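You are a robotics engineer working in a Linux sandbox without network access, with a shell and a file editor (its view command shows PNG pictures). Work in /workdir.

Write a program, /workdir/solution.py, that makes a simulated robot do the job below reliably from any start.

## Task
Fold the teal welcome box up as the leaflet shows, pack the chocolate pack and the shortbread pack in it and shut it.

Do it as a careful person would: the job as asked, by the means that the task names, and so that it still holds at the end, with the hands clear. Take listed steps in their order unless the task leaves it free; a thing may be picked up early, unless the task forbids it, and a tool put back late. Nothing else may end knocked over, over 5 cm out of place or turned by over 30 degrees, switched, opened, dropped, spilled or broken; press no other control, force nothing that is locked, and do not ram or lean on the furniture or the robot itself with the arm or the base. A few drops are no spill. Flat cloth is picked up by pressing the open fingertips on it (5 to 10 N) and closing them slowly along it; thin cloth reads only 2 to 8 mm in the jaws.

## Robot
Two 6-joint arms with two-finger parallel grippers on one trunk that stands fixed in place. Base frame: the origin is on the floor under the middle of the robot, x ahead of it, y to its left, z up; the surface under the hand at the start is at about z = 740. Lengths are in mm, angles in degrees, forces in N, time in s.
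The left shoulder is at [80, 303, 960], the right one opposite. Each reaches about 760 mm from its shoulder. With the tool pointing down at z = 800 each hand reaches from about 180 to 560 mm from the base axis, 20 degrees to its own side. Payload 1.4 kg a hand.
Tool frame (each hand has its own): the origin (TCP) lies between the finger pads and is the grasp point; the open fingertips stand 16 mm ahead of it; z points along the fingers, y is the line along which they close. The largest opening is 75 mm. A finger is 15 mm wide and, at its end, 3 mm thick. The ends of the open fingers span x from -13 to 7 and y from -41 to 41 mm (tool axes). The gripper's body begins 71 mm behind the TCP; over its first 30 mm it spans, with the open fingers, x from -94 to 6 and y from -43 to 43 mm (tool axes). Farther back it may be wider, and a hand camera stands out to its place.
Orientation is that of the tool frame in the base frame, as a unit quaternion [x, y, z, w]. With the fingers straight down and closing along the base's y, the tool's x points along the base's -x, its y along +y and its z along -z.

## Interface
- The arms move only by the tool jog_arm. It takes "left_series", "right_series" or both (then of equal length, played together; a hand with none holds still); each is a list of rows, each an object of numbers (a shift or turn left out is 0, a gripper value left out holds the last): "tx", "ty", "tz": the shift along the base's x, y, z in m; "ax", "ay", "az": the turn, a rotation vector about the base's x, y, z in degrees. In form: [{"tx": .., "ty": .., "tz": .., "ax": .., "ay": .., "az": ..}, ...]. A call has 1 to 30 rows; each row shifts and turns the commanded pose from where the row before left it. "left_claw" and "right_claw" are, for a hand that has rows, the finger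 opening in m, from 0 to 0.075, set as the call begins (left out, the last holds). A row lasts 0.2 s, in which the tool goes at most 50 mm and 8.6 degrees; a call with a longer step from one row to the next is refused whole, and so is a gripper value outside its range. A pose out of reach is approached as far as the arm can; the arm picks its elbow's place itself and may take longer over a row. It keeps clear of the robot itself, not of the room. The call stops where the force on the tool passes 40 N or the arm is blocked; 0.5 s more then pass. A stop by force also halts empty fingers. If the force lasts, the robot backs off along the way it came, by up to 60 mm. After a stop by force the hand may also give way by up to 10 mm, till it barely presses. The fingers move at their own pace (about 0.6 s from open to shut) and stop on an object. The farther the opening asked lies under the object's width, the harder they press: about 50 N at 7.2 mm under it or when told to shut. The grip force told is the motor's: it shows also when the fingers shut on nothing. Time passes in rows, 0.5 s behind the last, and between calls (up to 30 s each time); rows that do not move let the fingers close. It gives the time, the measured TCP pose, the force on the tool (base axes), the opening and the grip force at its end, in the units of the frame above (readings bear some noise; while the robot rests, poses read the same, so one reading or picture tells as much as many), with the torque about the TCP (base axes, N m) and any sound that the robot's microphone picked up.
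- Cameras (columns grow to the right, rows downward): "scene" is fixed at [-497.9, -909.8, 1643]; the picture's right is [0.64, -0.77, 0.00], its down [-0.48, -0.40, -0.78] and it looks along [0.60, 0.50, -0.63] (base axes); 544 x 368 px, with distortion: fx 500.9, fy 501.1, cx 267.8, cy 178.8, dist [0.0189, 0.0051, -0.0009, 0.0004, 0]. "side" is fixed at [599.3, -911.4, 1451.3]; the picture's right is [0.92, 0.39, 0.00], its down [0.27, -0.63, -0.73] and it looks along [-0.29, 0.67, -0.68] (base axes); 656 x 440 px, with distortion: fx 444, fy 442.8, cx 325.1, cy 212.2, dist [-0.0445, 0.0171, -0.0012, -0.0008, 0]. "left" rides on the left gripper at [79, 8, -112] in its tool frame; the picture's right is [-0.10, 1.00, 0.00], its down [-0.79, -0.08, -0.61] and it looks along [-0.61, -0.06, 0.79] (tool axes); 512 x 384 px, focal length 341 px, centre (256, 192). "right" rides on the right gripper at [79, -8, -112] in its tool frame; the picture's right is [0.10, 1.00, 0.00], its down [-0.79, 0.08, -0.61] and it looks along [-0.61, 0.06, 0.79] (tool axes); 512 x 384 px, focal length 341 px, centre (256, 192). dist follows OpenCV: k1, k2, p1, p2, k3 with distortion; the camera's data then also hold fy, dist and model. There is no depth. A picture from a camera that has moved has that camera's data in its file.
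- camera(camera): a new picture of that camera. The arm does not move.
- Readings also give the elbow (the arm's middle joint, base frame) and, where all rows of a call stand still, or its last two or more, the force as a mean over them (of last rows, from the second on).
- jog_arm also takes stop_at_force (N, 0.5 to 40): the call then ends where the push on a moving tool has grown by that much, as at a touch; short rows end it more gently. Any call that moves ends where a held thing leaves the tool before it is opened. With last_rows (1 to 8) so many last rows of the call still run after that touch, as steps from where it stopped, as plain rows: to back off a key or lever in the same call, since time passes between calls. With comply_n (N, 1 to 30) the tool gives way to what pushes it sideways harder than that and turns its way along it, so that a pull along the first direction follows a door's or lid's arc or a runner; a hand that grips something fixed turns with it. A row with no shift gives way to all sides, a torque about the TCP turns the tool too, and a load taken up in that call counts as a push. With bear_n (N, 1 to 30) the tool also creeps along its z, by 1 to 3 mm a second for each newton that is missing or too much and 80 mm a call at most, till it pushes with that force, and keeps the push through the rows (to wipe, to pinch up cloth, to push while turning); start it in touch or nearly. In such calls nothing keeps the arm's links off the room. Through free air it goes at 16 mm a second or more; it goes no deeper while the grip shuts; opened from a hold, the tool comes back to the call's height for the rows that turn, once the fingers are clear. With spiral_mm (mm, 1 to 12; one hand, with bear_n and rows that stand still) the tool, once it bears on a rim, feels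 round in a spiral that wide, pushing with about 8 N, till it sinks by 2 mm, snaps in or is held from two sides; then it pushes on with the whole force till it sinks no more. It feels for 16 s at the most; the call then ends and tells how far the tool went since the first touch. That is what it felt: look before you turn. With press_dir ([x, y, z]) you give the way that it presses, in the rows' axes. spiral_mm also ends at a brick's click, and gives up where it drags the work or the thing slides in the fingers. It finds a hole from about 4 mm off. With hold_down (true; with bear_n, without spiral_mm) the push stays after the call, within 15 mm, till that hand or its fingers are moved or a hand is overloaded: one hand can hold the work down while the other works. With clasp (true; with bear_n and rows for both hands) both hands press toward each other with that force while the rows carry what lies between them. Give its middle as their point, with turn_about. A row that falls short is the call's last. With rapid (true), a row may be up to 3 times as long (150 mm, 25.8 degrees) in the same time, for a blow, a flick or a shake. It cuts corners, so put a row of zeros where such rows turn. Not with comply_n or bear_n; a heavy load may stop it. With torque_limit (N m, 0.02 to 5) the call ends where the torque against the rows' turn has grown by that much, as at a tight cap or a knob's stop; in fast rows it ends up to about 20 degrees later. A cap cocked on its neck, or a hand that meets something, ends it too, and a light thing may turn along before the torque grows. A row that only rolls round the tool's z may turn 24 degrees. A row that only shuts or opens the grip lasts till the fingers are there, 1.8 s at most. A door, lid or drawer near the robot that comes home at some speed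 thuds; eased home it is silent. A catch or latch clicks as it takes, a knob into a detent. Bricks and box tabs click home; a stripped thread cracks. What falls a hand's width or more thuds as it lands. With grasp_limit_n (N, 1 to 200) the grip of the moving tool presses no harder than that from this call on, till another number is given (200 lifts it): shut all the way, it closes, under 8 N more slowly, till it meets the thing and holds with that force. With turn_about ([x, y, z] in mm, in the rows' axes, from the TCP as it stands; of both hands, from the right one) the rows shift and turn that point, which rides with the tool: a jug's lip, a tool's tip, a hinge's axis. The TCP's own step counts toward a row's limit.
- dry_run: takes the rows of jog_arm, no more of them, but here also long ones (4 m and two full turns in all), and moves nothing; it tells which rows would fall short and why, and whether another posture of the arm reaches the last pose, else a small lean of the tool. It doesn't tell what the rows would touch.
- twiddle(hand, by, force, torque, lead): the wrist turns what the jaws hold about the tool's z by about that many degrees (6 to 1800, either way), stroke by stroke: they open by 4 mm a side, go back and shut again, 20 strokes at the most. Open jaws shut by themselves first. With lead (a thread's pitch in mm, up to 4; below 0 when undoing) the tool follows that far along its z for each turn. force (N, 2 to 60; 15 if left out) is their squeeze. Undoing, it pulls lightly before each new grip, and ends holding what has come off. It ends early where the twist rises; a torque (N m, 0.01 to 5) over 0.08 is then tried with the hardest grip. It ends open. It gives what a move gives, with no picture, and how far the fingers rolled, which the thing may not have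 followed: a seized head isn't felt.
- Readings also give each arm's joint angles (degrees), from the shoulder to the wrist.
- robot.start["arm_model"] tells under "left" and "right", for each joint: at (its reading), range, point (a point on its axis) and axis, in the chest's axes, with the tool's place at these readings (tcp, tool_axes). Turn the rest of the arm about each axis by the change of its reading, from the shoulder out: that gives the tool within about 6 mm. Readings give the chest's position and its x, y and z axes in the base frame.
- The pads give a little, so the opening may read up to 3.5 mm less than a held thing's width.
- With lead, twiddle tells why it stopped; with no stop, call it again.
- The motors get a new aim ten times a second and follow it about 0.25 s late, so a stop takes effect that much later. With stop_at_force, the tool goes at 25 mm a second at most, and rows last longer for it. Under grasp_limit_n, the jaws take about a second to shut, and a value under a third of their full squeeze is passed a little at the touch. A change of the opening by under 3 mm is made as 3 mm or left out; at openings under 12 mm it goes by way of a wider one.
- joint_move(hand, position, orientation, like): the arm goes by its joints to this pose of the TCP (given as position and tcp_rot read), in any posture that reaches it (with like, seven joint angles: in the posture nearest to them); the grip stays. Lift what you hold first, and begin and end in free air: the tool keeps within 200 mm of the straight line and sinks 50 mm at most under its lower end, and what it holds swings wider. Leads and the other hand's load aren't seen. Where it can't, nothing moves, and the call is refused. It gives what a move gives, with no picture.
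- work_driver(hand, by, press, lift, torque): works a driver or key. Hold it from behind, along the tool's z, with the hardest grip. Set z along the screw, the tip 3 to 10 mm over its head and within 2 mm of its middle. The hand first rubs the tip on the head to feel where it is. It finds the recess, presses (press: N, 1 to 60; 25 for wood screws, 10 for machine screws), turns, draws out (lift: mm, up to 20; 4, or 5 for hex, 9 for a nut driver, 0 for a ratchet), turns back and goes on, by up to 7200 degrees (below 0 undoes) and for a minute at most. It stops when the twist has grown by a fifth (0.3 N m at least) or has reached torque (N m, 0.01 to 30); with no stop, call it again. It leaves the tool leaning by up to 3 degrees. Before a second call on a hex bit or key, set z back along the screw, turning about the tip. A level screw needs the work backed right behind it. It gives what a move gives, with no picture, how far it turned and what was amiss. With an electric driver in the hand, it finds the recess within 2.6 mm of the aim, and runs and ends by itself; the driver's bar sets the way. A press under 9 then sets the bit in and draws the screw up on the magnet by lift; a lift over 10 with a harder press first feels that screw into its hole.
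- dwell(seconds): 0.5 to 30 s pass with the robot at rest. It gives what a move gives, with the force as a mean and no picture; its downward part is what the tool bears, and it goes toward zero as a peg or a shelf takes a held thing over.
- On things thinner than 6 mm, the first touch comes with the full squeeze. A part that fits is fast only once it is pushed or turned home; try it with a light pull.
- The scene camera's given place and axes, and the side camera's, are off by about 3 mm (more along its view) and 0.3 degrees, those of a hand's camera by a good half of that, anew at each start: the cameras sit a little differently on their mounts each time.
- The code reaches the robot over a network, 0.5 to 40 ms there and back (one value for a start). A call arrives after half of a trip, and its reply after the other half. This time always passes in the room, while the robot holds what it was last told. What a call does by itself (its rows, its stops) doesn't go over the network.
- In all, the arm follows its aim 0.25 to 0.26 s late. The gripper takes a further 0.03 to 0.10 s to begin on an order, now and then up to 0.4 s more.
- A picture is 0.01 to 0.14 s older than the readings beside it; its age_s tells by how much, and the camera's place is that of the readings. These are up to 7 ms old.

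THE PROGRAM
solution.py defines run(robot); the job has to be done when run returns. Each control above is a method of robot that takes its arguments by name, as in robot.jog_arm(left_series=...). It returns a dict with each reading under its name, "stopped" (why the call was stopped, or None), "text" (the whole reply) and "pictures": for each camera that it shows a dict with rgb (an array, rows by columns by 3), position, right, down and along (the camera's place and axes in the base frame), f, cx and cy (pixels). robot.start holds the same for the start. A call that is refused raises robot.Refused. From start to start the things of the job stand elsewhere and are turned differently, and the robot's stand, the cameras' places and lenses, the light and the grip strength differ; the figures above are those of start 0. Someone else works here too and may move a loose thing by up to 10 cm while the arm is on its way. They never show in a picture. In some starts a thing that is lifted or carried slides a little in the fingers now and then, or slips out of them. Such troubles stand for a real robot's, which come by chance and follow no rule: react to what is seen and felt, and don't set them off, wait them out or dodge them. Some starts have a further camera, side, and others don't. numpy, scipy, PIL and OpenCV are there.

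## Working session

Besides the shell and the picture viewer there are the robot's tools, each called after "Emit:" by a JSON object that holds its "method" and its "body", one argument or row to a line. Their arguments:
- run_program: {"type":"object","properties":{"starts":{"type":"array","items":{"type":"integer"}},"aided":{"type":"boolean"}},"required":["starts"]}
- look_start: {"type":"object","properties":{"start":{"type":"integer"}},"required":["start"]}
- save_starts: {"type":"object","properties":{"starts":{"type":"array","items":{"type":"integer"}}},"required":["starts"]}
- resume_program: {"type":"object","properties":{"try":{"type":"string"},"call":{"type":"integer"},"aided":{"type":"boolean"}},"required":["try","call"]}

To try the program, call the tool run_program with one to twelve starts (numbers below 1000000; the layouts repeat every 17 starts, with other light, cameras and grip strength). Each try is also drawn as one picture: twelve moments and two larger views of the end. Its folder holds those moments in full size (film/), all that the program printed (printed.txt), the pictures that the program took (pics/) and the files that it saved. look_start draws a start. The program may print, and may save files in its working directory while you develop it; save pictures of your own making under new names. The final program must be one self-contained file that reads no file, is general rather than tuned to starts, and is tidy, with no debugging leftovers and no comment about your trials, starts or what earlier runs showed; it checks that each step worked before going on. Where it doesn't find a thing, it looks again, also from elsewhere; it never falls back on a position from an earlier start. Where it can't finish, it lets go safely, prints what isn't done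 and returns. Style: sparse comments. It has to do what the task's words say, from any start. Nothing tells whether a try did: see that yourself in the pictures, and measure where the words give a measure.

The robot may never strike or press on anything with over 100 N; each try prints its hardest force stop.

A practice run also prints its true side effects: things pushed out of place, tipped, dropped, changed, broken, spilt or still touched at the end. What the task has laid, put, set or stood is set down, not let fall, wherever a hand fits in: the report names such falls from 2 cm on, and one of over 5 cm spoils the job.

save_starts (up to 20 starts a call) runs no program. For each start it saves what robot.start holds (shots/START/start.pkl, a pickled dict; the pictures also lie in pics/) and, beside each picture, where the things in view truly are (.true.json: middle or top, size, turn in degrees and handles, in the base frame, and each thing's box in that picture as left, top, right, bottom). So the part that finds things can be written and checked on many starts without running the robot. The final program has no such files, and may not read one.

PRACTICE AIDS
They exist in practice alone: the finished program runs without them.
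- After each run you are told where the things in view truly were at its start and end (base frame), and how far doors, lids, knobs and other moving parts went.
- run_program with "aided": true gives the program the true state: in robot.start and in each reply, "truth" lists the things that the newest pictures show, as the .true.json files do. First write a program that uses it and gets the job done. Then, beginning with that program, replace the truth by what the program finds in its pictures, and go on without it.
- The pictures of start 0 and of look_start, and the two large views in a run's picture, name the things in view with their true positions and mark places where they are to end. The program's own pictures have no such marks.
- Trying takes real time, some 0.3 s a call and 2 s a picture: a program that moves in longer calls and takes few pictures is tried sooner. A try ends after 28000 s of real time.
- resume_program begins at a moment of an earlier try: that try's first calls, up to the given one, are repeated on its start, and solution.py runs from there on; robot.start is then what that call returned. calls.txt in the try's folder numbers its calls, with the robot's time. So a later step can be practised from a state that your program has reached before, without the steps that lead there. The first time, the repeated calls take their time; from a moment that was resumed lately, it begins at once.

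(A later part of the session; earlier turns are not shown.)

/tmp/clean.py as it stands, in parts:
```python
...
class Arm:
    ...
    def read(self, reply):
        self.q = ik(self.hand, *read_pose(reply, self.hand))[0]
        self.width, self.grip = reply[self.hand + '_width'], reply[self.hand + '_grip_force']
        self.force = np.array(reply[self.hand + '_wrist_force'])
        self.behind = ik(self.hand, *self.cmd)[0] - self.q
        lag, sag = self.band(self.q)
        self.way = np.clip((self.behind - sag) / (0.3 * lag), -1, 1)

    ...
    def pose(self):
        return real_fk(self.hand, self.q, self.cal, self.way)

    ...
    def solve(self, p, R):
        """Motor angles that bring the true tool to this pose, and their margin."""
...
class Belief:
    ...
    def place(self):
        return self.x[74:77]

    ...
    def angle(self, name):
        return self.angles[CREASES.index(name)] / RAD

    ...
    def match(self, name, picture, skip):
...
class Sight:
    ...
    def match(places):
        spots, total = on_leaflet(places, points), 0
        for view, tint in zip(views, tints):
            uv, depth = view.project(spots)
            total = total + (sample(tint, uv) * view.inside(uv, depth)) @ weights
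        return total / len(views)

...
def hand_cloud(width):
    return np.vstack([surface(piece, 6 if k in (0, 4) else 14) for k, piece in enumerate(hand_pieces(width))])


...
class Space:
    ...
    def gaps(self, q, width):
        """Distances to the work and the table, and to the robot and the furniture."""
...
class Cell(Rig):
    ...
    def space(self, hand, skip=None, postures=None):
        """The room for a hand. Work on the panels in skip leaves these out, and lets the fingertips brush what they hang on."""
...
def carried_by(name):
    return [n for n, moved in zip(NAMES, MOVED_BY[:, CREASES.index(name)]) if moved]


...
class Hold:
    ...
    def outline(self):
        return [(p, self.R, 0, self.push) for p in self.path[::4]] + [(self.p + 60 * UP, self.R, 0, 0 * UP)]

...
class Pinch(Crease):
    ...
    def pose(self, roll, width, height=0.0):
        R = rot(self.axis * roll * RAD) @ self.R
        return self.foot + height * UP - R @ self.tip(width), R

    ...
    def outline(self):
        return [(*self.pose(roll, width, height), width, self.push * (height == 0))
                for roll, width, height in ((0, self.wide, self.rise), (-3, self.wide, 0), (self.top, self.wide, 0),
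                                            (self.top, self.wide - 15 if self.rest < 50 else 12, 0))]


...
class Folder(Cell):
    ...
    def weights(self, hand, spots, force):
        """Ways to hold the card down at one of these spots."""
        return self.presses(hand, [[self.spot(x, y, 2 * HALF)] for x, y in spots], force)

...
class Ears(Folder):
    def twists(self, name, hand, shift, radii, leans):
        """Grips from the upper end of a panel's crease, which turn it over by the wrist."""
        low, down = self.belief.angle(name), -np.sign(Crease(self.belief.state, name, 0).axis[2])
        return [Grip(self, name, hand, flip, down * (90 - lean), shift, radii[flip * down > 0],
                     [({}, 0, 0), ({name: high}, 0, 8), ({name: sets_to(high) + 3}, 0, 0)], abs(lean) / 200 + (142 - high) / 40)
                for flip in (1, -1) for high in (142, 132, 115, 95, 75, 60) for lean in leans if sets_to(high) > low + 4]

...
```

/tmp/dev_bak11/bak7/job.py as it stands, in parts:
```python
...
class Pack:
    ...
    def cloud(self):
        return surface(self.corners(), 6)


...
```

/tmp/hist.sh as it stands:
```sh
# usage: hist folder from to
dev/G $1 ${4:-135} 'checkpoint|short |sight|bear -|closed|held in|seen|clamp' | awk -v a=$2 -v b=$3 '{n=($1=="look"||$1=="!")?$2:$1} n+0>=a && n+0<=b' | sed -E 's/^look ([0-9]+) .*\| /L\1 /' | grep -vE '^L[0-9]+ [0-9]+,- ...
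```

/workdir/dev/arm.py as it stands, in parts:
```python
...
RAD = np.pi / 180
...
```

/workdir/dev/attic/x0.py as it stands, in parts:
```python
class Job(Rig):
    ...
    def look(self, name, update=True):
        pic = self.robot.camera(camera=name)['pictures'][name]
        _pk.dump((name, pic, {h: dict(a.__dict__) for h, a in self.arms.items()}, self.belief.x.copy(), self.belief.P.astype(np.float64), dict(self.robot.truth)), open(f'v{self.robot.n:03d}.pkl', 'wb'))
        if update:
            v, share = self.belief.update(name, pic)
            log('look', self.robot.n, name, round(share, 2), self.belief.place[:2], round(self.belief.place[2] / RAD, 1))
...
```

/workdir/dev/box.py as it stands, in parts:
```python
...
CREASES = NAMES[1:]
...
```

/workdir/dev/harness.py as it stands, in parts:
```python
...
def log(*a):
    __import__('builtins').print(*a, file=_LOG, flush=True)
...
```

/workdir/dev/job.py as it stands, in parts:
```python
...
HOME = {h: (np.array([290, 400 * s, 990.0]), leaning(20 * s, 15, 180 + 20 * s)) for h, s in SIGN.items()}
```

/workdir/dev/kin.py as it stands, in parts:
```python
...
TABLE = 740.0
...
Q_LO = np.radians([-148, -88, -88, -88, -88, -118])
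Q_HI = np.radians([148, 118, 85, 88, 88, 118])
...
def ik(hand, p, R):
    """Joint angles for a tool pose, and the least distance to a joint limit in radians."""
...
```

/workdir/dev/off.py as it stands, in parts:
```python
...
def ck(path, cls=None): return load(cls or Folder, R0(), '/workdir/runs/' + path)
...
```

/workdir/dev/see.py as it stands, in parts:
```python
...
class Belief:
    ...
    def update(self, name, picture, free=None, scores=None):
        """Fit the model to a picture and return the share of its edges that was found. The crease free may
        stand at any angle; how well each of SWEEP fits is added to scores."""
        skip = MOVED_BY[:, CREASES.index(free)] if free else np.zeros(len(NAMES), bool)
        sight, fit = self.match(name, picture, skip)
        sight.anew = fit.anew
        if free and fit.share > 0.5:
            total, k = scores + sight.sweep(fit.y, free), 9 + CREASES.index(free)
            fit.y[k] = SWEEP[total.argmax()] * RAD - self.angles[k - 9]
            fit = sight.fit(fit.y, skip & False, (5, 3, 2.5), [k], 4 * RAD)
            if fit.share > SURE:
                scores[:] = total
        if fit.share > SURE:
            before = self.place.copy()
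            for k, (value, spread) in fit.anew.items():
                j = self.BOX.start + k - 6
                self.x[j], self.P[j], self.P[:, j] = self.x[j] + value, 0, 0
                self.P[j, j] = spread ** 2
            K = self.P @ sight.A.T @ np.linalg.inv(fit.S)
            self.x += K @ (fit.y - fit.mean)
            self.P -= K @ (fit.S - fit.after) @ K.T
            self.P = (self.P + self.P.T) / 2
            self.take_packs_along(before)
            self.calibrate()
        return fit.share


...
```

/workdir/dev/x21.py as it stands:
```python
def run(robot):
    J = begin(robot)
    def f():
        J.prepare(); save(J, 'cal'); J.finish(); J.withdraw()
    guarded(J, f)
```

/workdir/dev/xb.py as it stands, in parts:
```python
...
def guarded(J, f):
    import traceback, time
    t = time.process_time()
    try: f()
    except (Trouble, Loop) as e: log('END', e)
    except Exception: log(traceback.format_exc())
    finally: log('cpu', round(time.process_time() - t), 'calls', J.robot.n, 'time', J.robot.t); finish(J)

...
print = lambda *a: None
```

```bash
cd /workdir; for r in runs/096_* runs/092_*; do echo -n "${r:5} "; grep -h "turn the .* ear" $r/log.txt | sed -E 's/np.float64//g; s/turn the //; s/ ear//g' | cut -c1-125 | sed -E "s/^[0-9]+ //; s/\('[a-z]+[+-]', //; s/'//g" | grep back | tr '\n' '|'; grep -h "seen back ear" $r/log.txt | awk '{printf "%s/%s ", $4,$6} END {print ""}'; done; cat dev/plan.py | sed -n 1,111p
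```

```text
096_start3401 back+  right, 1, (-60.0), 117, 26, 0.15) (10, left, -30, 40, 270) 0.18 T 396,-21 y180 |back-  right, 1, (45.0), -117, 37, 0.47) (10, left, -60, 40, 180) 0.39 T 400,-21 y-179 |84/84 78/78 
096_start3402 back+  right, 1, (-60.0), 117, 26, 0.4) (10, left, 0, 40, 270) 0.49 T 400,-20 y-180 |back-  right, 1, (75.0), -117, 37, 0.07) (10, left, -60, 20, 270) 0.52 T 404,-20 y-179 |77/77 83/84 
096_start3405 back+  right, 1, (-60.0), 117, 26, 0.15) (10, left, -30, 40, 270) 0.37 T 400,-18 y-179 |back-  right, 1, (60.0), -117, 37, 0.15) (10, left, 30, 40, 270) 0.57 T 402,-19 y-179 |84/84 83/84 
096_start3407 back+  right, 1, (-60.0), 117, 26, 0.15) (10, left, -30, 40, 270) 0.37 T 394,-20 y-180 |back-  right, 1, (45.0), -117, 37, 0.23) (10, left, -30, 40, 270) 0.08 T 395,-19 y-179 |84/83 84/84 
096_start3408 back+  right, 1, (-60.0), 117, 26, 0.15) (10, left, -30, 40, 270) 0.37 T 383,-16 y-179 |back-  right, 1, (45.0), -117, 37, 0.47) (10, left, -60, 20, 270) 0.06 T 385,-15 y-178 |84/83 77/78 
096_start3410 back+  right, 1, (-60.0), 117, 26, 0.15) (10, left, -30, 40, 270) 0.37 T 400,-19 y180 |back-  right, 1, (75.0), -117, 37, 0.07) (10, left, -60, 20, 270) 0.52 T 403,-17 y-180 |85/85 83/83 
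096_start3411 back+  right, 1, (-75.0), 117, 26, 0.07) (10, left, -60, 40, 180) 0.23 T 397,-21 y-180 |back-  right, 1, (75.0), -117, 37, 0.07) (10, left, 30, 40, 270) 0.63 T 397,-21 y-180 |84/84 84/84 
096_start3412 back+  right, 1, (-60.0), 117, 26, 0.15) (10, left, -30, 40, 270) 0.37 T 390,-22 y-179 |back-  right, 1, (75.0), -117, 37, 0.07) (10, left, -60, 20, 270) 0.4 T 391,-22 y-179 |84/84 84/84 
096_start3413 back+  right, 1, (-60.0), 117, 26, 0.4) (10, left, 0, 40, 270) 0.58 T 390,-18 y-178 |back-  right, 1, (75.0), -117, 37, 0.33) (10, left, 0, 20, 270) 0.92 T 391,-20 y-179 |78/78 78/78 
096_start3414 back+  right, 1, (-60.0), 117, 26, 0.15) (10, left, -30, 40, 270) 0.32 T 396,-22 y-180 |back-  right, 1, (75.0), -117, 37, 0.07) (10, left, 30, 40, 270) 0.65 T 399,-23 y-179 |83/83 83/84 
096_start3415 back+  right, 1, (-60.0), 117, 26, 0.15) (10, left, -30, 40, 270) 0.37 T 392,-19 y179 |back-  right, 1, (60.0), -117, 37, 0.15) (10, left, 0, 40, 270) 0.61 T 393,-19 y179 |85/84 84/84 
096_start3416 back+  right, 1, (-60.0), 117, 26, 0.15) (10, left, -30, 40, 270) 0.37 T 395,-24 y-180 |back-  right, 1, (75.0), -117, 37, 0.07) (10, left, 0, 40, 270) 0.92 T 397,-26 y-180 |84/84 84/84 
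092_start1700 back+  (right, 1, (-75.0), 117, {back+: 142}) (left, -60, 40, 180) 0.19 T 398,-31 y180 |back-  (right, 1, (60.0), -117, {back-: 142}) (left, 0, 40, 270) 0.82 T 398,-30 y-180 |84/84 84/84 
092_start1702 back+  (right, 1, (-60.0), 117, {back+: 132}) (left, 0, 40, 270) 0.58 T 398,-25 y-180 |back-  (right, 1, (75.0), -117, {back-: 142}) (left, -60, 20, 270) 0.56 T 402,-28 y180 |79/79 84/84 
092_start1703 back+  (right, 1, (-60.0), 117, {back+: 142}) (left, -30, 40, 270) 0.23 T 377,-27 y-180 |back-  (right, 1, (60.0), -117, {back-: 142}) (left, 0, 20, 270) 0.68 T 361,-25 y172 |83/83 84/84 
092_start1704 back+  (right, 1, (-60.0), 117, {back+: 142}) (left, -30, 40, 270) 0.37 T 397,-16 y180 |back-  (right, 1, (75.0), -117, {back-: 142}) (left, 0, 20, 270) 0.89 T 398,-16 y180 |85/85 84/84 
092_start1705 back+  (right, 1, (-60.0), 117, {back+: 142}) (left, -30, 40, 270) 0.37 T 394,-23 y-179 |back-  (right, 1, (75.0), -117, {back-: 142}) (left, 30, 40, 270) 0.63 T 396,-24 y-178 |84/84 84/84 
092_start1718 back+  (right, 1, (-75.0), 117, {back+: 142}) (left, -60, 40, 180) 0.01 T 393,-19 y179 |back-  (right, 1, (60.0), -117, {back-: 142}) (left, -60, 40, 180) 0.07 T 394,-18 y180 |83/84 84/84 
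092_start1723 back+  (right, 1, (-60.0), 117, {back+: 142}) (left, -30, 40, 270) 0.37 T 396,-22 y-179 |back-  (right, 1, (75.0), -117, {back-: 142}) (left, 0, 40, 270) 0.83 T 399,-24 y-179 |84/84 84/84 
092_start1725 back+  (right, 1, (-60.0), 117, {back+: 142}) (left, -30, 40, 270) 0.37 T 390,-22 y180 |back-  (right, 1, (60.0), -117, {back-: 142}) (left, -60, 40, 180) 0.37 T 393,-21 y-179 |83/84 84/84 
092_start1726 back+  (right, 1, (-60.0), 117, {back+: 142}) (left, -30, 40, 270) 0.37 T 392,-24 y-180 |back-  (right, 1, (60.0), -117, {back-: 142}) (left, 0, 40, 270) 0.95 T 393,-23 y-179 |83/83 85/84 
092_start1732 back+  (right, 1, (-60.0), 117, {back+: 142}) (left, -30, 40, 270) 0.37 T 391,-14 y-178 |back-  (right, 1, (45.0), -117, {back-: 115}) (left, -60, 40, 180) 0.91 T 395,-15 y173 |back-  (right, 1, (45.0), -117, {back-: 132}) (left, -30, 40, 270) 0.37 T 394,-15 y-180 |84/84 67/68 78/78 
from table import *
from functools import lru_cache
from scipy.spatial import ConvexHull, cKDTree

# ---------------------------------------------------------------- room to move


def surface(corners, step):
    points = [corners]
    for a, b, c in corners[ConvexHull(corners).simplices]:
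        n = int(max(np.linalg.norm(b - a), np.linalg.norm(c - a), np.linalg.norm(c - b)) / step) + 1
        i, j = np.indices((n + 1, n + 1)).reshape(2, -1)
        points.append(a + (np.outer(i, b - a) + np.outer(j, c - a))[i + j <= n] / n)
    points = np.vstack(points)
    return points[np.unique(np.round(points / step), axis=0, return_index=True)[1]]


@lru_cache(None)
def hand_cloud(width):
    return np.vstack([surface(piece, 6 if k in (0, 4) else 14) for k, piece in enumerate(hand_pieces(width))])


PANEL_CLOUDS = []
for _k in range(len(NAMES)):
    _cells = np.argwhere(BLANK[::5 * FINE, ::5 * FINE] == _k)[:, ::-1] * 5.0 - [160, 210]
    PANEL_CLOUDS.append(np.vstack([np.c_[_cells, np.zeros(len(_cells))], EDGE_POINT[EDGE_PANEL == _k]]))


def box_cloud(place, angles):
    return np.vstack([c @ R.T + t for c, R, t in zip(PANEL_CLOUDS, *panel_frames(place, angles))])


def box_distance(points, corners):
    return np.linalg.norm(np.maximum(np.maximum(corners.min(0) - points, points - corners.max(0)), 0), axis=1).min()


MAST = cuboid((-60, -50, 0), (45, 50, 1500))
NOTHING = np.array([[3000, 0, 1000.0]])


class Space:
    """What one hand has to keep clear of."""

    def __init__(self, arm, other, postures, things, brushed, fixtures):
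        """postures: the joint angles and openings that the other arm has or will have."""
        self.arm = arm
        poses = [(*real_fk(other.hand, q, other.cal), width) for q, width in postures]
        self.other_hand = cKDTree(np.vstack([hand_cloud(round(width)) @ R.T + p for p, R, width in poses]))
        self.other_arm = cKDTree(np.vstack([arm_spine(other.hand, q) for q, _ in postures]))
        self.things, self.brushed, self.fixtures = cKDTree(things), cKDTree(brushed), cKDTree(fixtures)

    def guarded(self, q, width):
        """Distance of a commanded pose from where the robot's own guard would hold it back."""
        p, R = fk(self.arm.hand, q)
        local = hand_cloud(round(width))
        return min(box_distance(local[local[:, 0] < 8] @ R.T + p, PLATFORM) - 43,
                   box_distance(local[local[:, 0] >= 8] @ R.T + p, PLATFORM) - 29)

    def rate(self, poses):
        """How well the hand fits into these poses (position, axes, opening, push): 1 is roomy, under 0 it does not."""
        solved = [self.arm.solve(*pose[:2]) for pose in poses]
        margins = [min(margin for _, margin in solved) / RAD - 6]
        if margins[0] < 0 or max(np.abs(a[0] - b[0]).max() for a in solved for b in solved) > 3.3:
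            return -1.0
        work = rest = guard = np.inf
        for (p, R, width, push), (q, _) in zip(poses, solved):
            local = hand_cloud(round(width))
            cloud = local @ R.T + p
            upper = cloud[local[:, 2] < -20]
            work = min(work, self.things.query(cloud, distance_upper_bound=20)[0].min(),
                       self.brushed.query(upper, distance_upper_bound=20)[0].min(), upper[:, 2].min() - TABLE)
            rest = min(rest, self.gaps(q, width)[1])
            lead = self.arm.strain(q, push)
            guard = min(guard, self.guarded(q, width), self.guarded(q + lead, width))
            margins.append(min((q + lead - Q_LO).min(), (Q_HI - q - lead).min()) / RAD - 3)
        return min(min(margins) / 16, (work - 4) / 14, (rest - 10) / 25, (guard - 8) / 20, 1)

    def gaps(self, q, width):
        """Distances to the work and the table, and to the robot and the furniture."""
        p, R = real_fk(self.arm.hand, q, self.arm.cal)
        cloud, spine = hand_cloud(round(width)) @ R.T + p, arm_spine(self.arm.hand, q)

        def near(tree, points, bound=70):
            return min(tree.query(points, distance_upper_bound=bound)[0].min(), bound)
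        work = min(near(self.things, cloud), cloud[:, 2].min() - TABLE)
        rest = min(near(self.other_hand, cloud), near(self.other_arm, cloud, 112) - 42, near(self.other_hand, spine, 112) - 42,
                   near(self.other_arm, spine, 154) - 84, near(self.fixtures, cloud), near(self.fixtures, spine, 112) - 42,
                   box_distance(cloud, PLATFORM) - 12, self.guarded(q, width) + 15, box_distance(cloud, MAST), box_distance(spine, MAST) - 42)
        return work, rest


def joint_line(hand, a, b, step=40.0, turn=7.0):
    reach = np.linalg.norm(jacobian(hand, (a + b) / 2) @ (b - a) * [1, 1, 1, 0, 0, 0])
    n = int(np.ceil(max(reach / step, np.abs(b - a).max() / RAD / turn, 1)))
    return [a + (b - a) * (k + 1) / n for k in range(n)]


def frame(z, y):
    """Tool axes with the fingers along z and closing as nearly along y as can be."""
    z = unit(z)
    y = unit(y - z * (z @ y))
    return np.c_[np.cross(y, z), y, z]


def heading(degrees):
    return np.array([np.cos(degrees * RAD), np.sin(degrees * RAD), 0])


def leaning(toward, lean, spin):
    """Tool axes: fingers down with the camera on the side spin, then tipped by lean so that they point toward a heading."""
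    return rot(np.cross(heading(toward), UP) * lean * RAD) @ rz((spin - 180) * RAD) @ DOWN
```

```bash
cd /workdir/dev; cat off.py mock.py build.sh X; cd ..; grep -n -B3 "turn the back ear" runs/096_start3413/log.txt runs/096_start3402/log.txt runs/096_start3408/log.txt runs/096_start3401/log.txt | grep -E "checkpoint|turn the back" | cut -c1-110
```

```text
# offline access to a checkpoint
import os, runpy, numpy as np
os.environ['MOCK'] = '1'; os.makedirs('/tmp/mock', exist_ok=True); os.chdir('/tmp/mock')
G = runpy.run_path('/workdir/solution.py'); G = G['run'].__globals__; globals().update({k: v for k, v in G.items() if not k.startswith('__')})
class R0:
    start = {}; Refused = Exception
    def adopt(s, j): pass
def ck(path, cls=None): return load(cls or Folder, R0(), '/workdir/runs/' + path)
def marks(J, moves, skip, beside=None, n=6):
    out = []
    for m in moves:
        other = J.arms[OTHER[m.hand]]
        poses = beside.outline() if beside else [(*HOME[other.hand], 75)]
        S = J.space(m.hand, skip, [(other.solve(*p[:2])[0], p[2]) for p in poses]); S.marks = np.full(4, -9.)
        f = S.rate(m.outline()); out.append((f - m.cost, m.options, round(f, 2), round(m.cost, 2), np.round(S.marks, 2).tolist()))
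    for o in sorted(out, key=lambda o: -o[0])[:n]: print(*o[1:])
import os, sys, runpy, time, pickle, json, glob, numpy as np
S = int(sys.argv[1]) if len(sys.argv) > 1 else None
D = f'/tmp/mock{"" if S is None else S}'
os.environ['MOCK'] = '1'; os.makedirs(D, exist_ok=True); os.chdir(D)
from scipy.spatial.transform import Rotation as Rot
G = runpy.run_path('/workdir/solution.py'); G = G['run'].__globals__
class Mock:
    class Refused(Exception): pass
    def __init__(s): s.start = {} if S is None else pickle.load(open(f'/workdir/shots/{S}/start.pkl', 'rb')); s.t = 0; s.n = 0
    def adopt(s, job): s.job = job; s.w = {h: a.width for h, a in job.arms.items()}
    def reply(s):
        r = {'stopped': None, 'text': '', 'time': s.t}; s.n += 1
        for h, a in s.job.arms.items():
            p, R = G['fk'](h, a.aim)
            r.update({h + '_position': p, h + '_tcp_rot': Rot.from_matrix(R).as_quat(), h + '_width': s.w[h], h + '_wrist_force': [0, 0, 20], h + '_grip_force': 9})
        return r
    def jog_arm(s, **k):
        for h in s.w:
            if h + '_claw' in k: assert 0 <= k[h + '_claw'] <= .075 and h + '_series' in k; s.w[h] = 9 if k[h + '_claw'] == .003 else max(k[h + '_claw'] * 1000, 2)
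            s.t += .2 * len(k.get(h + '_series', []))
        return s.reply()
    def joint_move(s, **k): return s.reply()
    def dwell(s, seconds): s.t += seconds; return s.reply()
m = Mock(); t = time.time()
Job = G['Job']
def explore(J):
    m.adopt(J)
    T = {t['name']: t for f in glob.glob(f'/workdir/shots/{S}/pics/*.true.json') for t in json.load(open(f))['things']}
    b = T['teal welcome box']; J.belief.place[:] = [*b['centre'][:2], b['yaw'] * G['RAD']]
    J.fixtures = G['surface'](G['leaflet_corners'](pickle.load(open('/workdir/dev/leaflets.pkl', 'rb'))[S]), 12)
    J.rim = np.array([270 if S in (1, 2, 4, 5, 8, 11, 12, 16) else 160, 352.])
    J.belief.P *= 0.01
    for n, size in G['PACKS'].items(): t = T[n + ' pack']; J.packs[n] = G['Pack'](size, t['centre'], t['yaw'] * G['RAD'])
    J.park('left'); J.park('right')
Job.explore = explore
Job.spot_pack = lambda J, name: J.packs[name]
Job.survey = lambda J, *a, **k: True
seat = Job.press_home
def seat2(J, *a): seat(J, *a); J.heard += 'click click'
Job.press_home = seat2
Job.review = lambda J, hand, names, shapes: J.belief.assume(G['shaped'](J.belief.state, dict(zip(names, shapes[-1]))))
pry = Job.pry
def pry2(J, name, rest): pry(J, name, rest); J.belief.expect(name, 26, 1)
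Job.pry = pry2
try: G['run'](m)
finally: print(S, 'mock calls', m.n, 'sim', round(m.t), 'real', round(time.time() - t))
#!/bin/bash
# usage: build.sh files...
cd /workdir/dev
cat kin.py arm.py box.py see.py table.py plan.py job.py folds.py ears.py front.py lid.py shut.py packs.py main.py "$@" | grep -vE '^from (kin|arm|box|see|job|plan|folds|ears|front|lid|packs|shut|table|main) import \*' > ../solution.py
python3 -m py_compile ../solution.py && rm -rf ../__pycache__
#!/bin/bash
# usage: X checkpoint 'python statements using J'
cd /workdir/dev
cat > xx.py <<F
def run(robot):
    J = resume(robot, '$1')
    def f():
        $2
    guarded(J, f)
F
./build.sh harness.py xb.py xx.py
runs/096_start3413/log.txt-185-== checkpoint 331 call 331 t 639.1
runs/096_start3413/log.txt:186:331 turn the back ear+  ('back ear+', 'right', 1, np.float64(-60.0), 117, 26, 0
runs/096_start3413/log.txt-192-== checkpoint 347 call 347 t 686.0
runs/096_start3413/log.txt:193:347 turn the back ear-  ('back ear-', 'right', 1, np.float64(75.0), -117, 37, 0
runs/096_start3402/log.txt-209-== checkpoint 367 call 367 t 686.8
runs/096_start3402/log.txt:210:367 turn the back ear+  ('back ear+', 'right', 1, np.float64(-60.0), 117, 26, 0
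runs/096_start3402/log.txt-216-== checkpoint 383 call 383 t 733.4
runs/096_start3402/log.txt:217:383 turn the back ear-  ('back ear-', 'right', 1, np.float64(75.0), -117, 37, 0
runs/096_start3408/log.txt-256-== checkpoint 443 call 443 t 809.6
runs/096_start3408/log.txt:257:443 turn the back ear+  ('back ear+', 'right', 1, np.float64(-60.0), 117, 26, 0
runs/096_start3408/log.txt-263-== checkpoint 460 call 460 t 862.2
runs/096_start3408/log.txt:264:460 turn the back ear-  ('back ear-', 'right', 1, np.float64(45.0), -117, 37, 0
runs/096_start3401/log.txt-328-== checkpoint 470 call 470 t 793.6
runs/096_start3401/log.txt:329:470 turn the back ear+  ('back ear+', 'right', 1, np.float64(-60.0), 117, 26, 0
runs/096_start3401/log.txt-335-== checkpoint 486 call 486 t 841.6
runs/096_start3401/log.txt:336:486 turn the back ear-  ('back ear-', 'right', 1, np.float64(45.0), -117, 37, 0
```

```bash
cd /workdir/dev; ./build.sh harness.py xb.py x21.py; cat > /tmp/ea.py <<'E'
import sys; sys.path.insert(0, '/workdir/dev')
from off import *
import off
def parts(S, poses):
    solved = [S.arm.solve(*pose[:2]) for pose in poses]
    m = min(margin for _, margin in solved) / RAD - 6
    if m < 0: 
        k = int(np.argmin([mm for _, mm in solved])); q = solved[k][0]
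        return ('lim', round(m), k, int(np.argmin(np.minimum(q - Q_LO, Q_HI - q))))
    if max(np.abs(a[0] - b[0]).max() for a in solved for b in solved) > 3.3: return ('flip',)
    work = rest = guard = np.inf
    for (p, R, width, push), (q, _) in zip(poses, solved):
        local = hand_cloud(round(width)); cloud = local @ R.T + p; upper = cloud[local[:, 2] < -20]
        work = min(work, S.things.query(cloud, distance_upper_bound=20)[0].min(), S.brushed.query(upper, distance_upper_bound=20)[0].min(), upper[:, 2].min() - TABLE)
        rest = min(rest, S.gaps(q, width)[1]); guard = min(guard, S.guarded(q, width))
    return tuple(np.round([m / 16, (work - 4) / 14, (rest - 10) / 25, (guard - 8) / 20], 2).tolist())
for c, name in (('096_start3413/ck_331.pkl', 'back ear+'), ('096_start3413/ck_347.pkl', 'back ear-'), ('096_start3402/ck_367.pkl', 'back ear+'), ('096_start3408/ck_460.pkl', 'back ear-'), ('096_start3401/ck_486.pkl', 'back ear-')):
    J = ck(c, Job); print(c, name, J.belief.place[:2], round(J.belief.place[2] / RAD), {n: round(J.belief.angle(n)) for n in CREASES})
    skip = carried_by('side' + name[-1]); S = J.space('right', skip, [(ik('left', *HOME['left'])[0], 75)])
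    for g in J.twists(name, 'right', 117 if '+' in name else -117, {True: 37, False: 26}, range(-30, 46, 15)):
        if g.stages[1][0][name] == 142 and g.options[2] == 1: print('   ', g.options[2:6], parts(S, g.outline()))
E
python3 /tmp/ea.py
```

```text
(no output)
```

```bash
cd /workdir/dev; sed -i 's/^import off$/from builtins import print/' /tmp/ea.py; python3 /tmp/ea.py
```

```text
096_start3413/ck_331.pkl back ear+ [389.7 -18.1] 182 {'front': 0, 'top': 0, 'inner': 0, 'back': 0, 'lid': 0, 'flap': 0, 'side+': 74, 'front ear+': 82, 'back ear+': 0, 'wing+': 0, 'side-': 82, 'front ear-': 76, 'back ear-': 0, 'wing-': 0}
    (1, np.float64(-120.0), 117, 26) ('lim', -42, 0, 5)
    (1, np.float64(-105.0), 117, 26) ('lim', -28, 0, 5)
    (1, np.float64(-90.0), 117, 26) ('lim', -13, 0, 5)
    (1, np.float64(-75.0), 117, 26) ('lim', 0, 1, 5)
    (1, np.float64(-60.0), 117, 26) (0.58, 1.73, 1.99, 1.84)
    (1, np.float64(-45.0), 117, 26) ('lim', -9, 5, 3)
096_start3413/ck_347.pkl back ear- [391.5 -19.3] 181 {'front': 0, 'top': 0, 'inner': 0, 'back': 0, 'lid': 0, 'flap': 0, 'side+': 74, 'front ear+': 82, 'back ear+': 78, 'wing+': 0, 'side-': 82, 'front ear-': 77, 'back ear-': 0, 'wing-': 0}
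    (1, np.float64(120.0), -117, 37) ('lim', -298, 8, 3)
    (1, np.float64(105.0), -117, 37) ('lim', -139, 8, 3)
    (1, np.float64(90.0), -117, 37) (0.12, 4.16, 2.4, 9.47)
    (1, np.float64(75.0), -117, 37) (0.92, 4.19, 2.4, 7.73)
    (1, np.float64(60.0), -117, 37) (1.26, 3.73, 2.4, 5.37)
    (1, np.float64(45.0), -117, 37) (1.14, 0.59, 2.4, 3.78)
096_start3402/ck_367.pkl back ear+ [396.7 -20.8] 180 {'front': 0, 'top': 0, 'inner': 0, 'back': 0, 'lid': 0, 'flap': 0, 'side+': 75, 'front ear+': 83, 'back ear+': 0, 'wing+': 0, 'side-': 82, 'front ear-': 77, 'back ear-': 0, 'wing-': 0}
    (1, np.float64(-120.0), 117, 26) ('lim', -41, 0, 5)
    (1, np.float64(-105.0), 117, 26) ('lim', -28, 0, 5)
    (1, np.float64(-90.0), 117, 26) ('lim', -14, 0, 5)
    (1, np.float64(-75.0), 117, 26) ('lim', -1, 1, 5)
    (1, np.float64(-60.0), 117, 26) (0.49, 1.79, 2.34, 2.28)
    (1, np.float64(-45.0), 117, 26) ('lim', -13, 5, 3)
096_start3408/ck_460.pkl back ear- [395.8 -13.5] 181 {'front': 0, 'top': 0, 'inner': 0, 'back': 0, 'lid': 0, 'flap': 0, 'side+': 74, 'front ear+': 83, 'back ear+': 84, 'wing+': 0, 'side-': 75, 'front ear-': 78, 'back ear-': 0, 'wing-': 0}
    (1, np.float64(120.0), -117, 37) ('lim', -425, 8, 3)
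    (1, np.float64(105.0), -117, 37) ('lim', -276, 8, 3)
    (1, np.float64(90.0), -117, 37) ('lim', -104, 8, 3)
    (1, np.float64(75.0), -117, 37) ('lim', -37, 0, 3)
    (1, np.float64(60.0), -117, 37) ('lim', -7, 0, 3)
    (1, np.float64(45.0), -117, 37) ('lim', -1, 5, 3)
096_start3401/ck_486.pkl back ear- [402.1 -18.1] 181 {'front': 0, 'top': 0, 'inner': 0, 'back': 0, 'lid': 0, 'flap': 0, 'side+': 75, 'front ear+': 83, 'back ear+': 84, 'wing+': 0, 'side-': 81, 'front ear-': 77, 'back ear-': 0, 'wing-': 0}
    (1, np.float64(120.0), -117, 37) ('lim', -409, 8, 3)
    (1, np.float64(105.0), -117, 37) ('lim', -250, 8, 3)
    (1, np.float64(90.0), -117, 37) ('lim', -69, 8, 3)
    (1, np.float64(75.0), -117, 37) ('lim', -16, 0, 3)
    (1, np.float64(60.0), -117, 37) ('lim', 0, 5, 3)
    (1, np.float64(45.0), -117, 37) (0.15, 0.74, 2.4, 5.05)
```

```bash
cd /workdir; cat > /tmp/eb.py <<'E'
import sys, glob, re; sys.path.insert(0, '/workdir/dev')
from off import *
from builtins import print
import pickle
rows = {}
for d in sorted(glob.glob('/workdir/runs/096_*'))[int(sys.argv[1])::2]:
    for name in ('back ear+', 'back ear-'):
        n = re.search(r'(\d+) turn the ' + re.escape(name), open(d + '/log.txt').read()).group(1)
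        cks = sorted(int(f.split('_')[-1][:-4]) for f in glob.glob(d + '/ck_[0-9]*.pkl')); n = max(c for c in cks if c <= int(n))
        J = ck(d.split('/')[-1] + f'/ck_{n}.pkl', Job); out = []
        spots = [(x, y) for x in (-40, 40) for y in (-106, -50, 50, 106, 190)]
        for place in ((395, -20, 180), (375, -20, 180), (415, -20, 180), (395, 10, 180), (395, -20, 170), (395, -20, 190)):
            J.belief.place[:] = place[0], place[1], place[2] * RAD
            tw = lambda: [g for g in J.twists(name, 'right', 117 if '+' in name else -117, {True: 37, False: 26}, range(-30, 46, 8)) if g.stages[1][0][name] == 142]
            out.append(round(J.match(tw, carried_by('side' + name[-1]), lambda: J.weights('left', spots, 10))[2], 2))
        print(d[-4:], name, out, flush=True)
E
(python3 /tmp/eb.py 0 > /tmp/eb0.txt & python3 /tmp/eb.py 1 > /tmp/eb1.txt; wait); cat /tmp/eb[01].txt | sort -k3; bash /tmp/hist.sh 096_start3408 1130 1185 170
```

```text
3405 back ear+ [np.float64(0.22), np.float64(0.12), np.float64(0.3), 0.0, 0.0, np.float64(0.47)]
3414 back ear+ [np.float64(0.23), np.float64(0.13), np.float64(0.32), 0.0, 0.0, np.float64(0.56)]
3402 back ear+ [np.float64(0.27), np.float64(0.17), np.float64(0.36), 0.0, 0.0, np.float64(0.53)]
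3413 back ear+ [np.float64(0.32), np.float64(0.22), np.float64(0.4), np.float64(0.04), 0.0, np.float64(0.5)]
3411 back ear+ [np.float64(0.34), np.float64(0.26), np.float64(0.46), np.float64(0.17), 0.0, np.float64(0.52)]
3410 back ear+ [np.float64(0.38), np.float64(0.37), np.float64(0.43), 0.0, 0.0, np.float64(0.53)]
3416 back ear+ [np.float64(0.41), np.float64(0.28), np.float64(0.43), np.float64(0.17), 0.0, np.float64(0.48)]
3412 back ear+ [np.float64(0.42), np.float64(0.33), np.float64(0.47), 0.0, 0.0, np.float64(0.55)]
3401 back ear+ [np.float64(0.43), np.float64(0.36), np.float64(0.37), 0.0, 0.0, np.float64(0.53)]
3408 back ear+ [np.float64(0.47), np.float64(0.35), np.float64(0.47), np.float64(0.05), 0.0, np.float64(0.6)]
3415 back ear+ [np.float64(0.51), np.float64(0.36), np.float64(0.37), np.float64(0.05), 0.0, np.float64(0.54)]
3407 back ear+ [np.float64(0.53), np.float64(0.38), np.float64(0.42), np.float64(0.21), 0.0, np.float64(0.56)]
3413 back ear- [1, np.float64(0.66), np.float64(0.45), np.float64(0.45), np.float64(0.8), np.float64(0.32)]
3411 back ear- [1, np.float64(0.68), np.float64(0.48), np.float64(0.34), np.float64(0.84), np.float64(0.27)]
3408 back ear- [np.float64(0.03), np.float64(0.3), 0.0, 0.0, 0.0, 0.0]
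3407 back ear- [np.float64(0.08), np.float64(0.4), 0.0, 0.0, np.float64(0.13), 0.0]
3401 back ear- [np.float64(0.28), np.float64(0.45), 0.0, 0.0, np.float64(0.26), 0.0]
3412 back ear- [np.float64(0.53), np.float64(0.61), np.float64(0.37), np.float64(0.18), np.float64(0.74), 0.0]
3410 back ear- [np.float64(0.64), np.float64(0.74), np.float64(0.1), np.float64(0.21), np.float64(0.72), 0.0]
3415 back ear- [np.float64(0.67), np.float64(0.58), np.float64(0.11), 0.0, np.float64(0.66), 0.0]
3414 back ear- [np.float64(0.8), np.float64(0.71), np.float64(0.46), np.float64(0.32), np.float64(0.75), np.float64(0.12)]
3405 back ear- [np.float64(0.86), np.float64(0.69), np.float64(0.32), np.float64(0.14), np.float64(0.76), 0.0]
3416 back ear- [np.float64(0.86), np.float64(0.73), np.float64(0.49), np.float64(0.57), np.float64(0.87), np.float64(0.34)]
3402 back ear- [np.float64(0.92), np.float64(0.59), np.float64(0.42), np.float64(0.28), np.float64(0.74), np.float64(0.17)]
1137 shut the lid (1, -30, 12) (-20, -15, 60, 270) 0.23 386,8 y-171 
1149 pinned tip [ -8.7 -75.9 50.2] w 0.0 [-13.8 -76. 47.5] 386,8 y-171 
1156 narrow tip [ 0.5 -47.4 121.8] w 63.5 386,8 y-171 bear-=87 back=90 lid=59
1157 hook tip [ -9.1 -75.8 50.2] w 0.0 [152. 77.] [ 6.8 -71.1 103.7] [ -2.2 -68.5 101.3] 386,8 y-171 back=84 lid=69 flap=77 wing-=87
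1158 hook tip [ -9. -75.7 50.2] w 0.0 [152. 96.] [ 6.8 -63.2 98.2] [ -0.4 -56.1 105. ] 386,8 y-171 lid=66 flap=94
1159 hook tip [ -9. -75.7 50.2] w 0.0 [152. 114.] [ 6.8 -53.8 95.5] [ 3.8 -46.8 97.2] 386,8 y-171 flap=115
1160 hook tip [ -9. -75.7 50.2] w 0.0 [158. 112.] [ 6.8 -58.7 82.7] [ 6.4 -51.4 80.5] 386,8 y-171 lid=72
1161 hook tip [ -9. -75.7 50.1] w 0.0 [163. 110.] [ 6.8 -62. 71.6] [ 6.8 -54.2 70.1] 386,8 y-171 lid=76
1162 hook tip [ -9. -75.7 50.1] w 0.0 [169. 108.] [ 6.8 -64.5 57.6] [ 7. -57.1 56.2] 386,8 y-171 back=86 lid=81
1163 unhooked tip [ 8.9 -27.7 84.9] w 67.3 386,8 y-171 lid=75 flap=106
1166 home 3 tip [ 6.5 -28. 79.9] w 67.6 [-9.3 -6.8 13.9] 387,7 y-171 lid=78 flap=104
1167 home 5 tip [ 6.4 -27.5 79.5] w 67.6 [-5.3 -2.4 18. ] 388,7 y-171 
1168 home 8 tip [ 6.2 -27.9 76.2] w 67.6 [-5.5 -1.5 18.3] 388,7 y-171 lid=80
1170 free tip [ -2.8 -40.1 215.2] w 64.2 391,6 y-172 lid=44 flap=65
1174 review [152. 152. 151. 142. 124. 14. 21. 109. 69.] [48.5 44.5 58. ] 391,6 y-172 bear+=86 back=48
1176 review [407. 379. 417. 275. 270. 134. 121. 257. 214.] [47.7 44.7 64.2] 391,6 y-172 
1178 review [599. 572. 613. 451. 331. 110. 144. 348. 285.] [49.7 42.8 46.6] 391,6 y-172 
```

```bash
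cd /workdir; cat dev/packs.py; grep -n "PACKS = " dev/*.py; cat /tmp/hk.py; python3 /tmp/hk.py 096
```

```text
from shut import *

# ---------------------------------------------------------------- the packs

OVERVIEW = (-0.55, 0, 0.83)


class Carry:
    """A pack taken across its width and set down at a goal."""

    def __init__(self, pack, goal, hand, flip, lean, shift, laps):
        self.hand, self.pack, self.goal = hand, pack, goal
        along = heading(pack.yaw / RAD)
        self.R = frame(-UP + np.tan(lean * RAD) * along, flip * np.cross(UP, along))
        self.p = pack.centre - np.sign(lean) * shift * along - self.R @ [-3, 0, 8]
        self.p[2] = pack.centre[2] - pack.size[2] / 2 + 4 - self.R[2] @ lowest_corner(self.R, [0])
        self.turn, self.width = (goal.yaw - pack.yaw) % np.pi - laps * np.pi, pack.size[1]
        self.opening = 75 if pack.centre[2] - pack.size[2] / 2 < TABLE + 1 else self.width + 12
        self.cost = abs(lean) / 60 + abs(self.turn) / 20 + shift / 40

    def load(self, t, height=0.0):
        return self.pack.moved(*(t * (self.goal.centre - self.pack.centre) + height * UP), t * self.turn)

    def pose(self, t, height=0.0):
        R = rz(t * self.turn)
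        return self.load(t, height).centre + R @ (self.p - self.pack.centre), R @ self.R

    def outline(self):
        return [(*self.pose(0, height), self.opening, 0 * UP) for height in (0, 60)] + [
            (*self.pose(t, height), self.width + 8, 0 * UP) for t, height in ((0.33, 70), (0.67, 70), (1, 70), (1, 0))]


class Rake(Hold):
    """Shut fingertips set behind a pack's long side, which take it along."""

    def __init__(self, cell, pack, way, shift, turn, lean, spin):
        top = pack.centre[2] + pack.size[2] / 2
        side = np.r_[(pack.centre - unit(way) * pack.size[1] / 2 + shift * heading(pack.yaw / RAD))[:2], top - 12]
        super().__init__(cell, 0, 'left', np.linspace(side, side + way, 9), turn, lean, spin)
        fingers = hand_cloud(0) @ self.R.T + self.p
        self.path -= unit(way) * (((fingers[fingers[:, 2] < top + 3] - side) @ unit(way)).max() + 5)
        self.p, self.way, self.cost = self.path[0], way, abs(shift) / 100 + lean / 100


class Packer(Closer):
    def sight_pack(self, name, views):
        """Take the best sight of a pack in these views as its place, and tell how good it is."""
        pack, share = max((find_pack(view, name) for view in views if view), key=lambda found: found[1], default=(None, 0))
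        if share > 0.3:
            if np.abs(self.in_box(pack.centre)[:2]).max() < 85:
                pack, share = max((find_pack(view, name, TABLE + 2 * HALF) for view in views if view), key=lambda found: found[1])
            self.packs[name] = pack or self.packs.get(name)
        self.note('sight', name and None, name, round(share, 2), self.robot.pack_error(name, pack))
        return share

    def spot_pack(self, name):
        """Look at a pack from close by; where it is not at its place, look round for it."""
        for tries in range(7):
            if name in self.packs and self.sight_pack(name, [self.peer('left', self.packs[name].centre, 210 + 20 * tries)]) > 0.86 - 0.05 * tries:
                return self.packs[name]
            if tries or name not in self.packs:
                at = ((380, 200), (520, 100), (330, -30), (420, 380), (480, -120), (250, 150), (620, 200))[tries]
                self.sight_pack(name, [self.peer('left', at, 360, OVERVIEW), self.belief.view('scene', self.picture('scene'))])
        raise Trouble(f'the {name} pack is not to be seen')

    def carries(self, name, goal):
        pack = self.packs.pop(name)
        moves = self.choose([Carry(pack, goal, hand, flip, lean, shift, laps) for hand in SIGN for flip in (1, -1)
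                             for lean in range(-40, 41, 10) for shift in (0, 28) for laps in (0, 1)], ()) if pack.size[2] < 30 else []
        self.packs[name] = pack
        return moves

    def carry(self, name, goal):
        """Move a pack to a goal. If no hand can, it is first carried or raked nearer to the left hand."""
        pack = self.packs[name]
        stops = [pack.moved(x - pack.centre[0], y - pack.centre[1], TABLE + pack.size[2] / 2 - pack.centre[2], 0)
                 for x, y in ((300, 170), (330, 100), (420, 170), (400, 100), (270, 220), (480, 120))]
        stops = [stop for stop in stops if np.linalg.norm(stop.centre - pack.centre) > 50 and self.has_room(stop, 15)]
        moves = next(filter(None, (self.carries(name, end) for end in [goal] + stops)), None)
        if not moves:
            return self.rake(name)
        move = moves[0]
        hand, arm = move.hand, self.arms[move.hand]
        print(f'carry the {name} pack')
        self.note('carry', None, name, move.options, round(move.fit, 2))
        self.park(OTHER[hand])
        self.travel(hand, *move.pose(0, 60), move.opening)
        self.go(hand, *move.pose(0, 26), 12)
        self.settle(hand, *move.pose(0, 26), 2.5, 3)
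        self.go(hand, *move.pose(0), 8)
        self.grip(hand, move.width + 4, 1)
        self.grip(hand, move.width - 3.5)
        self.note('took', hand, arm.grip)
        if arm.grip < 5 or abs(arm.width - move.width + 1.5) > 4:
            self.grip(hand, move.opening)
            raise Trouble(f'the {name} pack was missed')
        p, R = arm.pose()
        move.p = move.p + np.outer(*[heading(pack.yaw / RAD)] * 2) @ (p - move.p) + UP * (p - move.p)[2]
        try:
            if not self.ferry(name, move, 0, 1):
                self.ferry(name, move, 1, 0)
        except Trouble:
            with suppress(Trouble):
                p, R = arm.pose()
                if arm.grip > 5 and arm.width > 40 and p[2] > move.p[2] + 8:
                    self.go(hand, np.r_[p[:2], move.p[2]], R, 5, stop_at_force=12)
            raise
        self.grip(hand, move.width + 8, 2)
        p, R = arm.pose()
        self.go(hand, p + 75 * UP, R, 12)

    def ferry(self, name, move, start, end):
        """Take the held pack low over what lies on its way and set it down; tell whether it came right down."""
        hand = move.hand
        del self.packs[name]
        things = self.space(hand, ()).things.data
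        steps = np.linspace(start, end, int(max(np.linalg.norm(move.goal.centre - move.pack.centre) / 18, abs(move.turn) / RAD / 6)) + 2)
        under = [(np.abs((things - load.centre) @ rz(load.yaw))[:, :2] < load.size[:2] / 2 + 30).all(1) & (things[:, 2] < TABLE + 60)
                 for load in map(move.load, steps)]
        heights = [things[near, 2].max(initial=TABLE) - TABLE + 17 for near in under]
        self.packs[name] = move.load(start)
        self.go(hand, *move.pose(start, heights[0]), 10, force=UP)
        for part in np.array_split(np.arange(len(steps)), len(steps) // 5 + 1):
            self.packs[name] = move.load(steps[part[len(part) // 2]])
            self.follow({hand: [move.pose(steps[k], max(heights[max(k - 1, 0):k + 2])) for k in part]}, force={hand: UP}, rest=0)
        self.packs[name] = move.load(end)
        for height in (heights[-1], 8):
            self.go(hand, *move.pose(end, height), 10, force=UP)
            self.settle(hand, *move.pose(end, height), 2.5, 3)
        self.go(hand, *move.pose(end, -2), 5, force=-UP)
        self.note('carried', hand, self.arms[hand].grip, self.arms[hand].pose()[0][2] - move.pose(end)[0][2])
        return self.arms[hand].pose()[0][2] < move.pose(end, 12)[0][2]

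    def rake(self, name):
        """Rake a pack toward the left hand's reach; one that stands on its edge falls flat by that."""
        pack = self.packs.pop(name)
        aside = heading(pack.yaw / RAD + 90)
        aside *= np.sign(aside @ ([350, 250, TABLE] - pack.centre))
        ways = [far * aside for far in (70, 45, 25) if self.has_room(pack.moved(*(far * aside), 0), 6)][:1]
        rakes = self.choose([Rake(self, pack, way, shift, turn, lean, spin) for way in ways for shift in (-40, -20, 0, 20, 40)
                             for turn in (-30, 0, 30) for lean in (0, 20, 35, 42, 48) for spin in (90, 180, 270)], ())
        self.packs[name] = pack
        if not rakes:
            raise Trouble(f'the {name} pack is out of reach')
        self.note('pull', None, name, rakes[0].way, rakes[0].options, round(rakes[0].fit, 2), rakes[0].cost)
        self.park('right')
        self.slide(rakes[:1])
        self.packs[name] = pack.moved(*(0.7 * rakes[0].way), 0)

    def has_room(self, pack, gap):
        """Whether a pack would lie on the table and clear of all else."""
        corners = pack.corners()
        others = cKDTree(np.vstack([self.fixtures, box_cloud(self.belief.place, self.belief.angles)] +
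                                   [surface(other.corners(), 6) for other in self.packs.values() if other.size[0] != pack.size[0]]))
        return corners[:, 0].min() > self.rim[0] + 8 and corners[:, 1].max() < self.rim[1] - 8 and others.query(surface(corners, 12))[0].min() > gap

    def clear_table(self):
        """Put the packs aside, out of the way of the folding."""
        for _ in range(8):
            names = [name for name, pack in self.packs.items() if pack.corners()[:, 1].min() < 235]
            if not names:
                return
            name = max(names, key=lambda name: self.packs[name].centre[1])
            self.spot_pack(name)
            size = PACKS[name]
            goals = [Pack(size, [x, y, TABLE + size[2] / 2], 0) for y in (330, 305, 280, 268, 400) for x in (350, 490, 400, 440, 300)]
            goals = [goal for goal in goals if self.has_room(goal, 24)]
            if not goals:
                raise Trouble(f'there is no room for the {name} pack')
            self.carry(name, goals[0])
            self.spot_pack(name)
        raise Trouble('the packs stay in the way')

    def stowed(self, name):
        corners = self.in_box(self.packs[name].corners())
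        return self.packs[name].size[2] < 30 and np.abs(corners[:, 0]).max() < 80 and -66 < corners[:, 1].min() and corners[:, 1].max() < 72

    def stow(self, name):
        """Lay a pack in the tray, in that half which the other leaves free."""
        others = [self.in_box(pack.centre) for other, pack in self.packs.items() if other != name and other not in self.loose()]
        self.locate('left')
        pack = self.spot_pack(name)
        if not self.stowed(name):
            x = -37 * (np.sign(others[0][0]) if others else 1 if name in self.loose() else -np.sign(self.in_box(pack.centre)[0]))
            self.carry(name, Pack(PACKS[name], self.spot(x, 4, 2 * HALF + PACKS[name][2] / 2), self.belief.place[2] + np.pi / 2))
            self.spot_pack(name)
dev/table.py:8:PACKS = {'chocolate': (115.0, 50.0, 19.0), 'shortbread': (110.0, 52.0, 21.0)}
import glob, re, sys, pickle, numpy as np
for d in sorted(sum((glob.glob('/workdir/runs/'+a+'_*') for a in sys.argv[1:]), [])):
    tr = {t[0]:t for t in pickle.load(open(d+'/trace.pkl','rb'))}
    out = {}
    for l in open(d+'/log.txt'):
        if 'shut the lid' in l: opt = re.search(r'\(.*\) [\d.]+', l)[0].replace(' ', ''); out = {}
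        m = re.match(r'(\d+) hook .*w \S+ \[(.*?)\] \[(.*?)\] \[(.*?)\]', l)
        if m:
            T = {t['name'].replace('teal welcome box ',''): t.get('now') for t in tr[int(m[1])][3].get('truth') or []}
            b = tuple(float(x) for x in m[2].split()); e = np.array(m[4].split(), float) - np.array(m[3].split(), float)
            if b[1] > 100: out[b[0]] = f"{e[0]:.0f},{e[1]:.0f},{e[2]:.0f}:{T.get('back wall',0)+T.get('lid',0):.0f}/{T.get('lid flap',0):.0f}"
        m = re.match(r'(\d+) (unhooked|home 3)', l)
        if m:
            T = {t['name'].replace('teal welcome box ',''): t.get('now') for t in tr[int(m[1])][3].get('truth') or []}
            out[m[2]] = f"{T.get('back wall',0)+T.get('lid',0):.0f}/{T.get('lid flap',0):.0f}"
            if m[2] != 'unhooked': print(d[-4:], opt, ' '.join(out.values()))
3401 (1,-30,12)(-20,-30,60,270)0.41 -2,1,3:154/106 -4,3,3:159/104 -2,4,3:164/104 -2,3,1:171/103 182/84 182/84
3402 (1,-30,12)(-20,-30,60,270)0.41 -2,1,4:152/109 -0,1,1:158/108 -1,1,1:163/108 -0,1,1:168/108 180/87 182/86
3405 (1,-30,12)(-20,-30,60,270)0.41 -2,2,2:153/110 0,2,3:157/109 0,2,1:162/109 1,2,-0:169/108 182/84 182/84
3407 (1,-30,12)(-20,-30,60,270)0.41 -2,0,1:154/109 -2,2,3:158/107 -1,3,3:163/107 -1,2,0:170/106 182/84 182/84
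3408 (1,-30,12)(-20,-15,60,270)0.23 -3,7,2:150/115 -0,7,-2:157/115 0,8,-2:161/115 0,7,-1:167/115 161/106 164/104
3408 (1,-30,12)(-20,-30,60,270)0.41 6,40,-9:49/0 3,32,-17:49/0 -1,33,-14:49/0 -1,31,-12:49/0 49/0 49/0
3408 (1,-30,12)(-20,-15,60,270)0.23 7,35,-3:46/0 -1,27,-11:46/0 -3,28,-8:46/0 -2,26,-9:46/0 46/0 46/0
3408 (1,-30,12)(-20,-15,60,270)0.41 7,34,-4:42/0 -3,26,-6:42/0 -2,23,-2:42/0 -2,22,-1:42/0 42/0 42/0
3410 (1,-30,12)(-20,-15,60,270)0.41 -2,2,0:152/112 -2,1,2:157/108 -1,1,2:161/108 -1,2,0:168/108 176/105 182/86
3411 (1,-30,12)(-20,-15,60,270)0.41 -2,0,3:153/109 -0,0,1:159/107 0,0,2:163/107 0,1,1:169/107 174/113 182/86
3412 (1,-30,12)(-20,-15,60,270)0.41 -1,1,2:153/111 1,1,2:158/108 1,1,1:162/108 1,1,0:169/108 176/102 182/86
3414 (1,-30,12)(-20,-30,60,270)0.41 0,1,-2:156/111 0,2,0:159/110 1,3,0:164/110 1,3,-1:170/110 181/86 182/86
3415 (1,-30,12)(-20,-30,60,270)0.41 -1,-1,2:154/109 -2,1,1:160/108 -2,2,0:165/108 -1,2,-2:172/108 182/83 182/83
3416 (1,-30,12)(-20,-15,60,270)0.41 -2,2,4:152/112 -1,0,0:159/111 -0,1,0:163/111 -1,2,1:168/111 166/102 168/96
3416 (1,-30,12)(-20,-30,60,270)0.54 4,19,-8:182/85 -0,16,-7:182/85 -2,15,-4:182/85 0,14,-5:182/85 182/88 182/88
```

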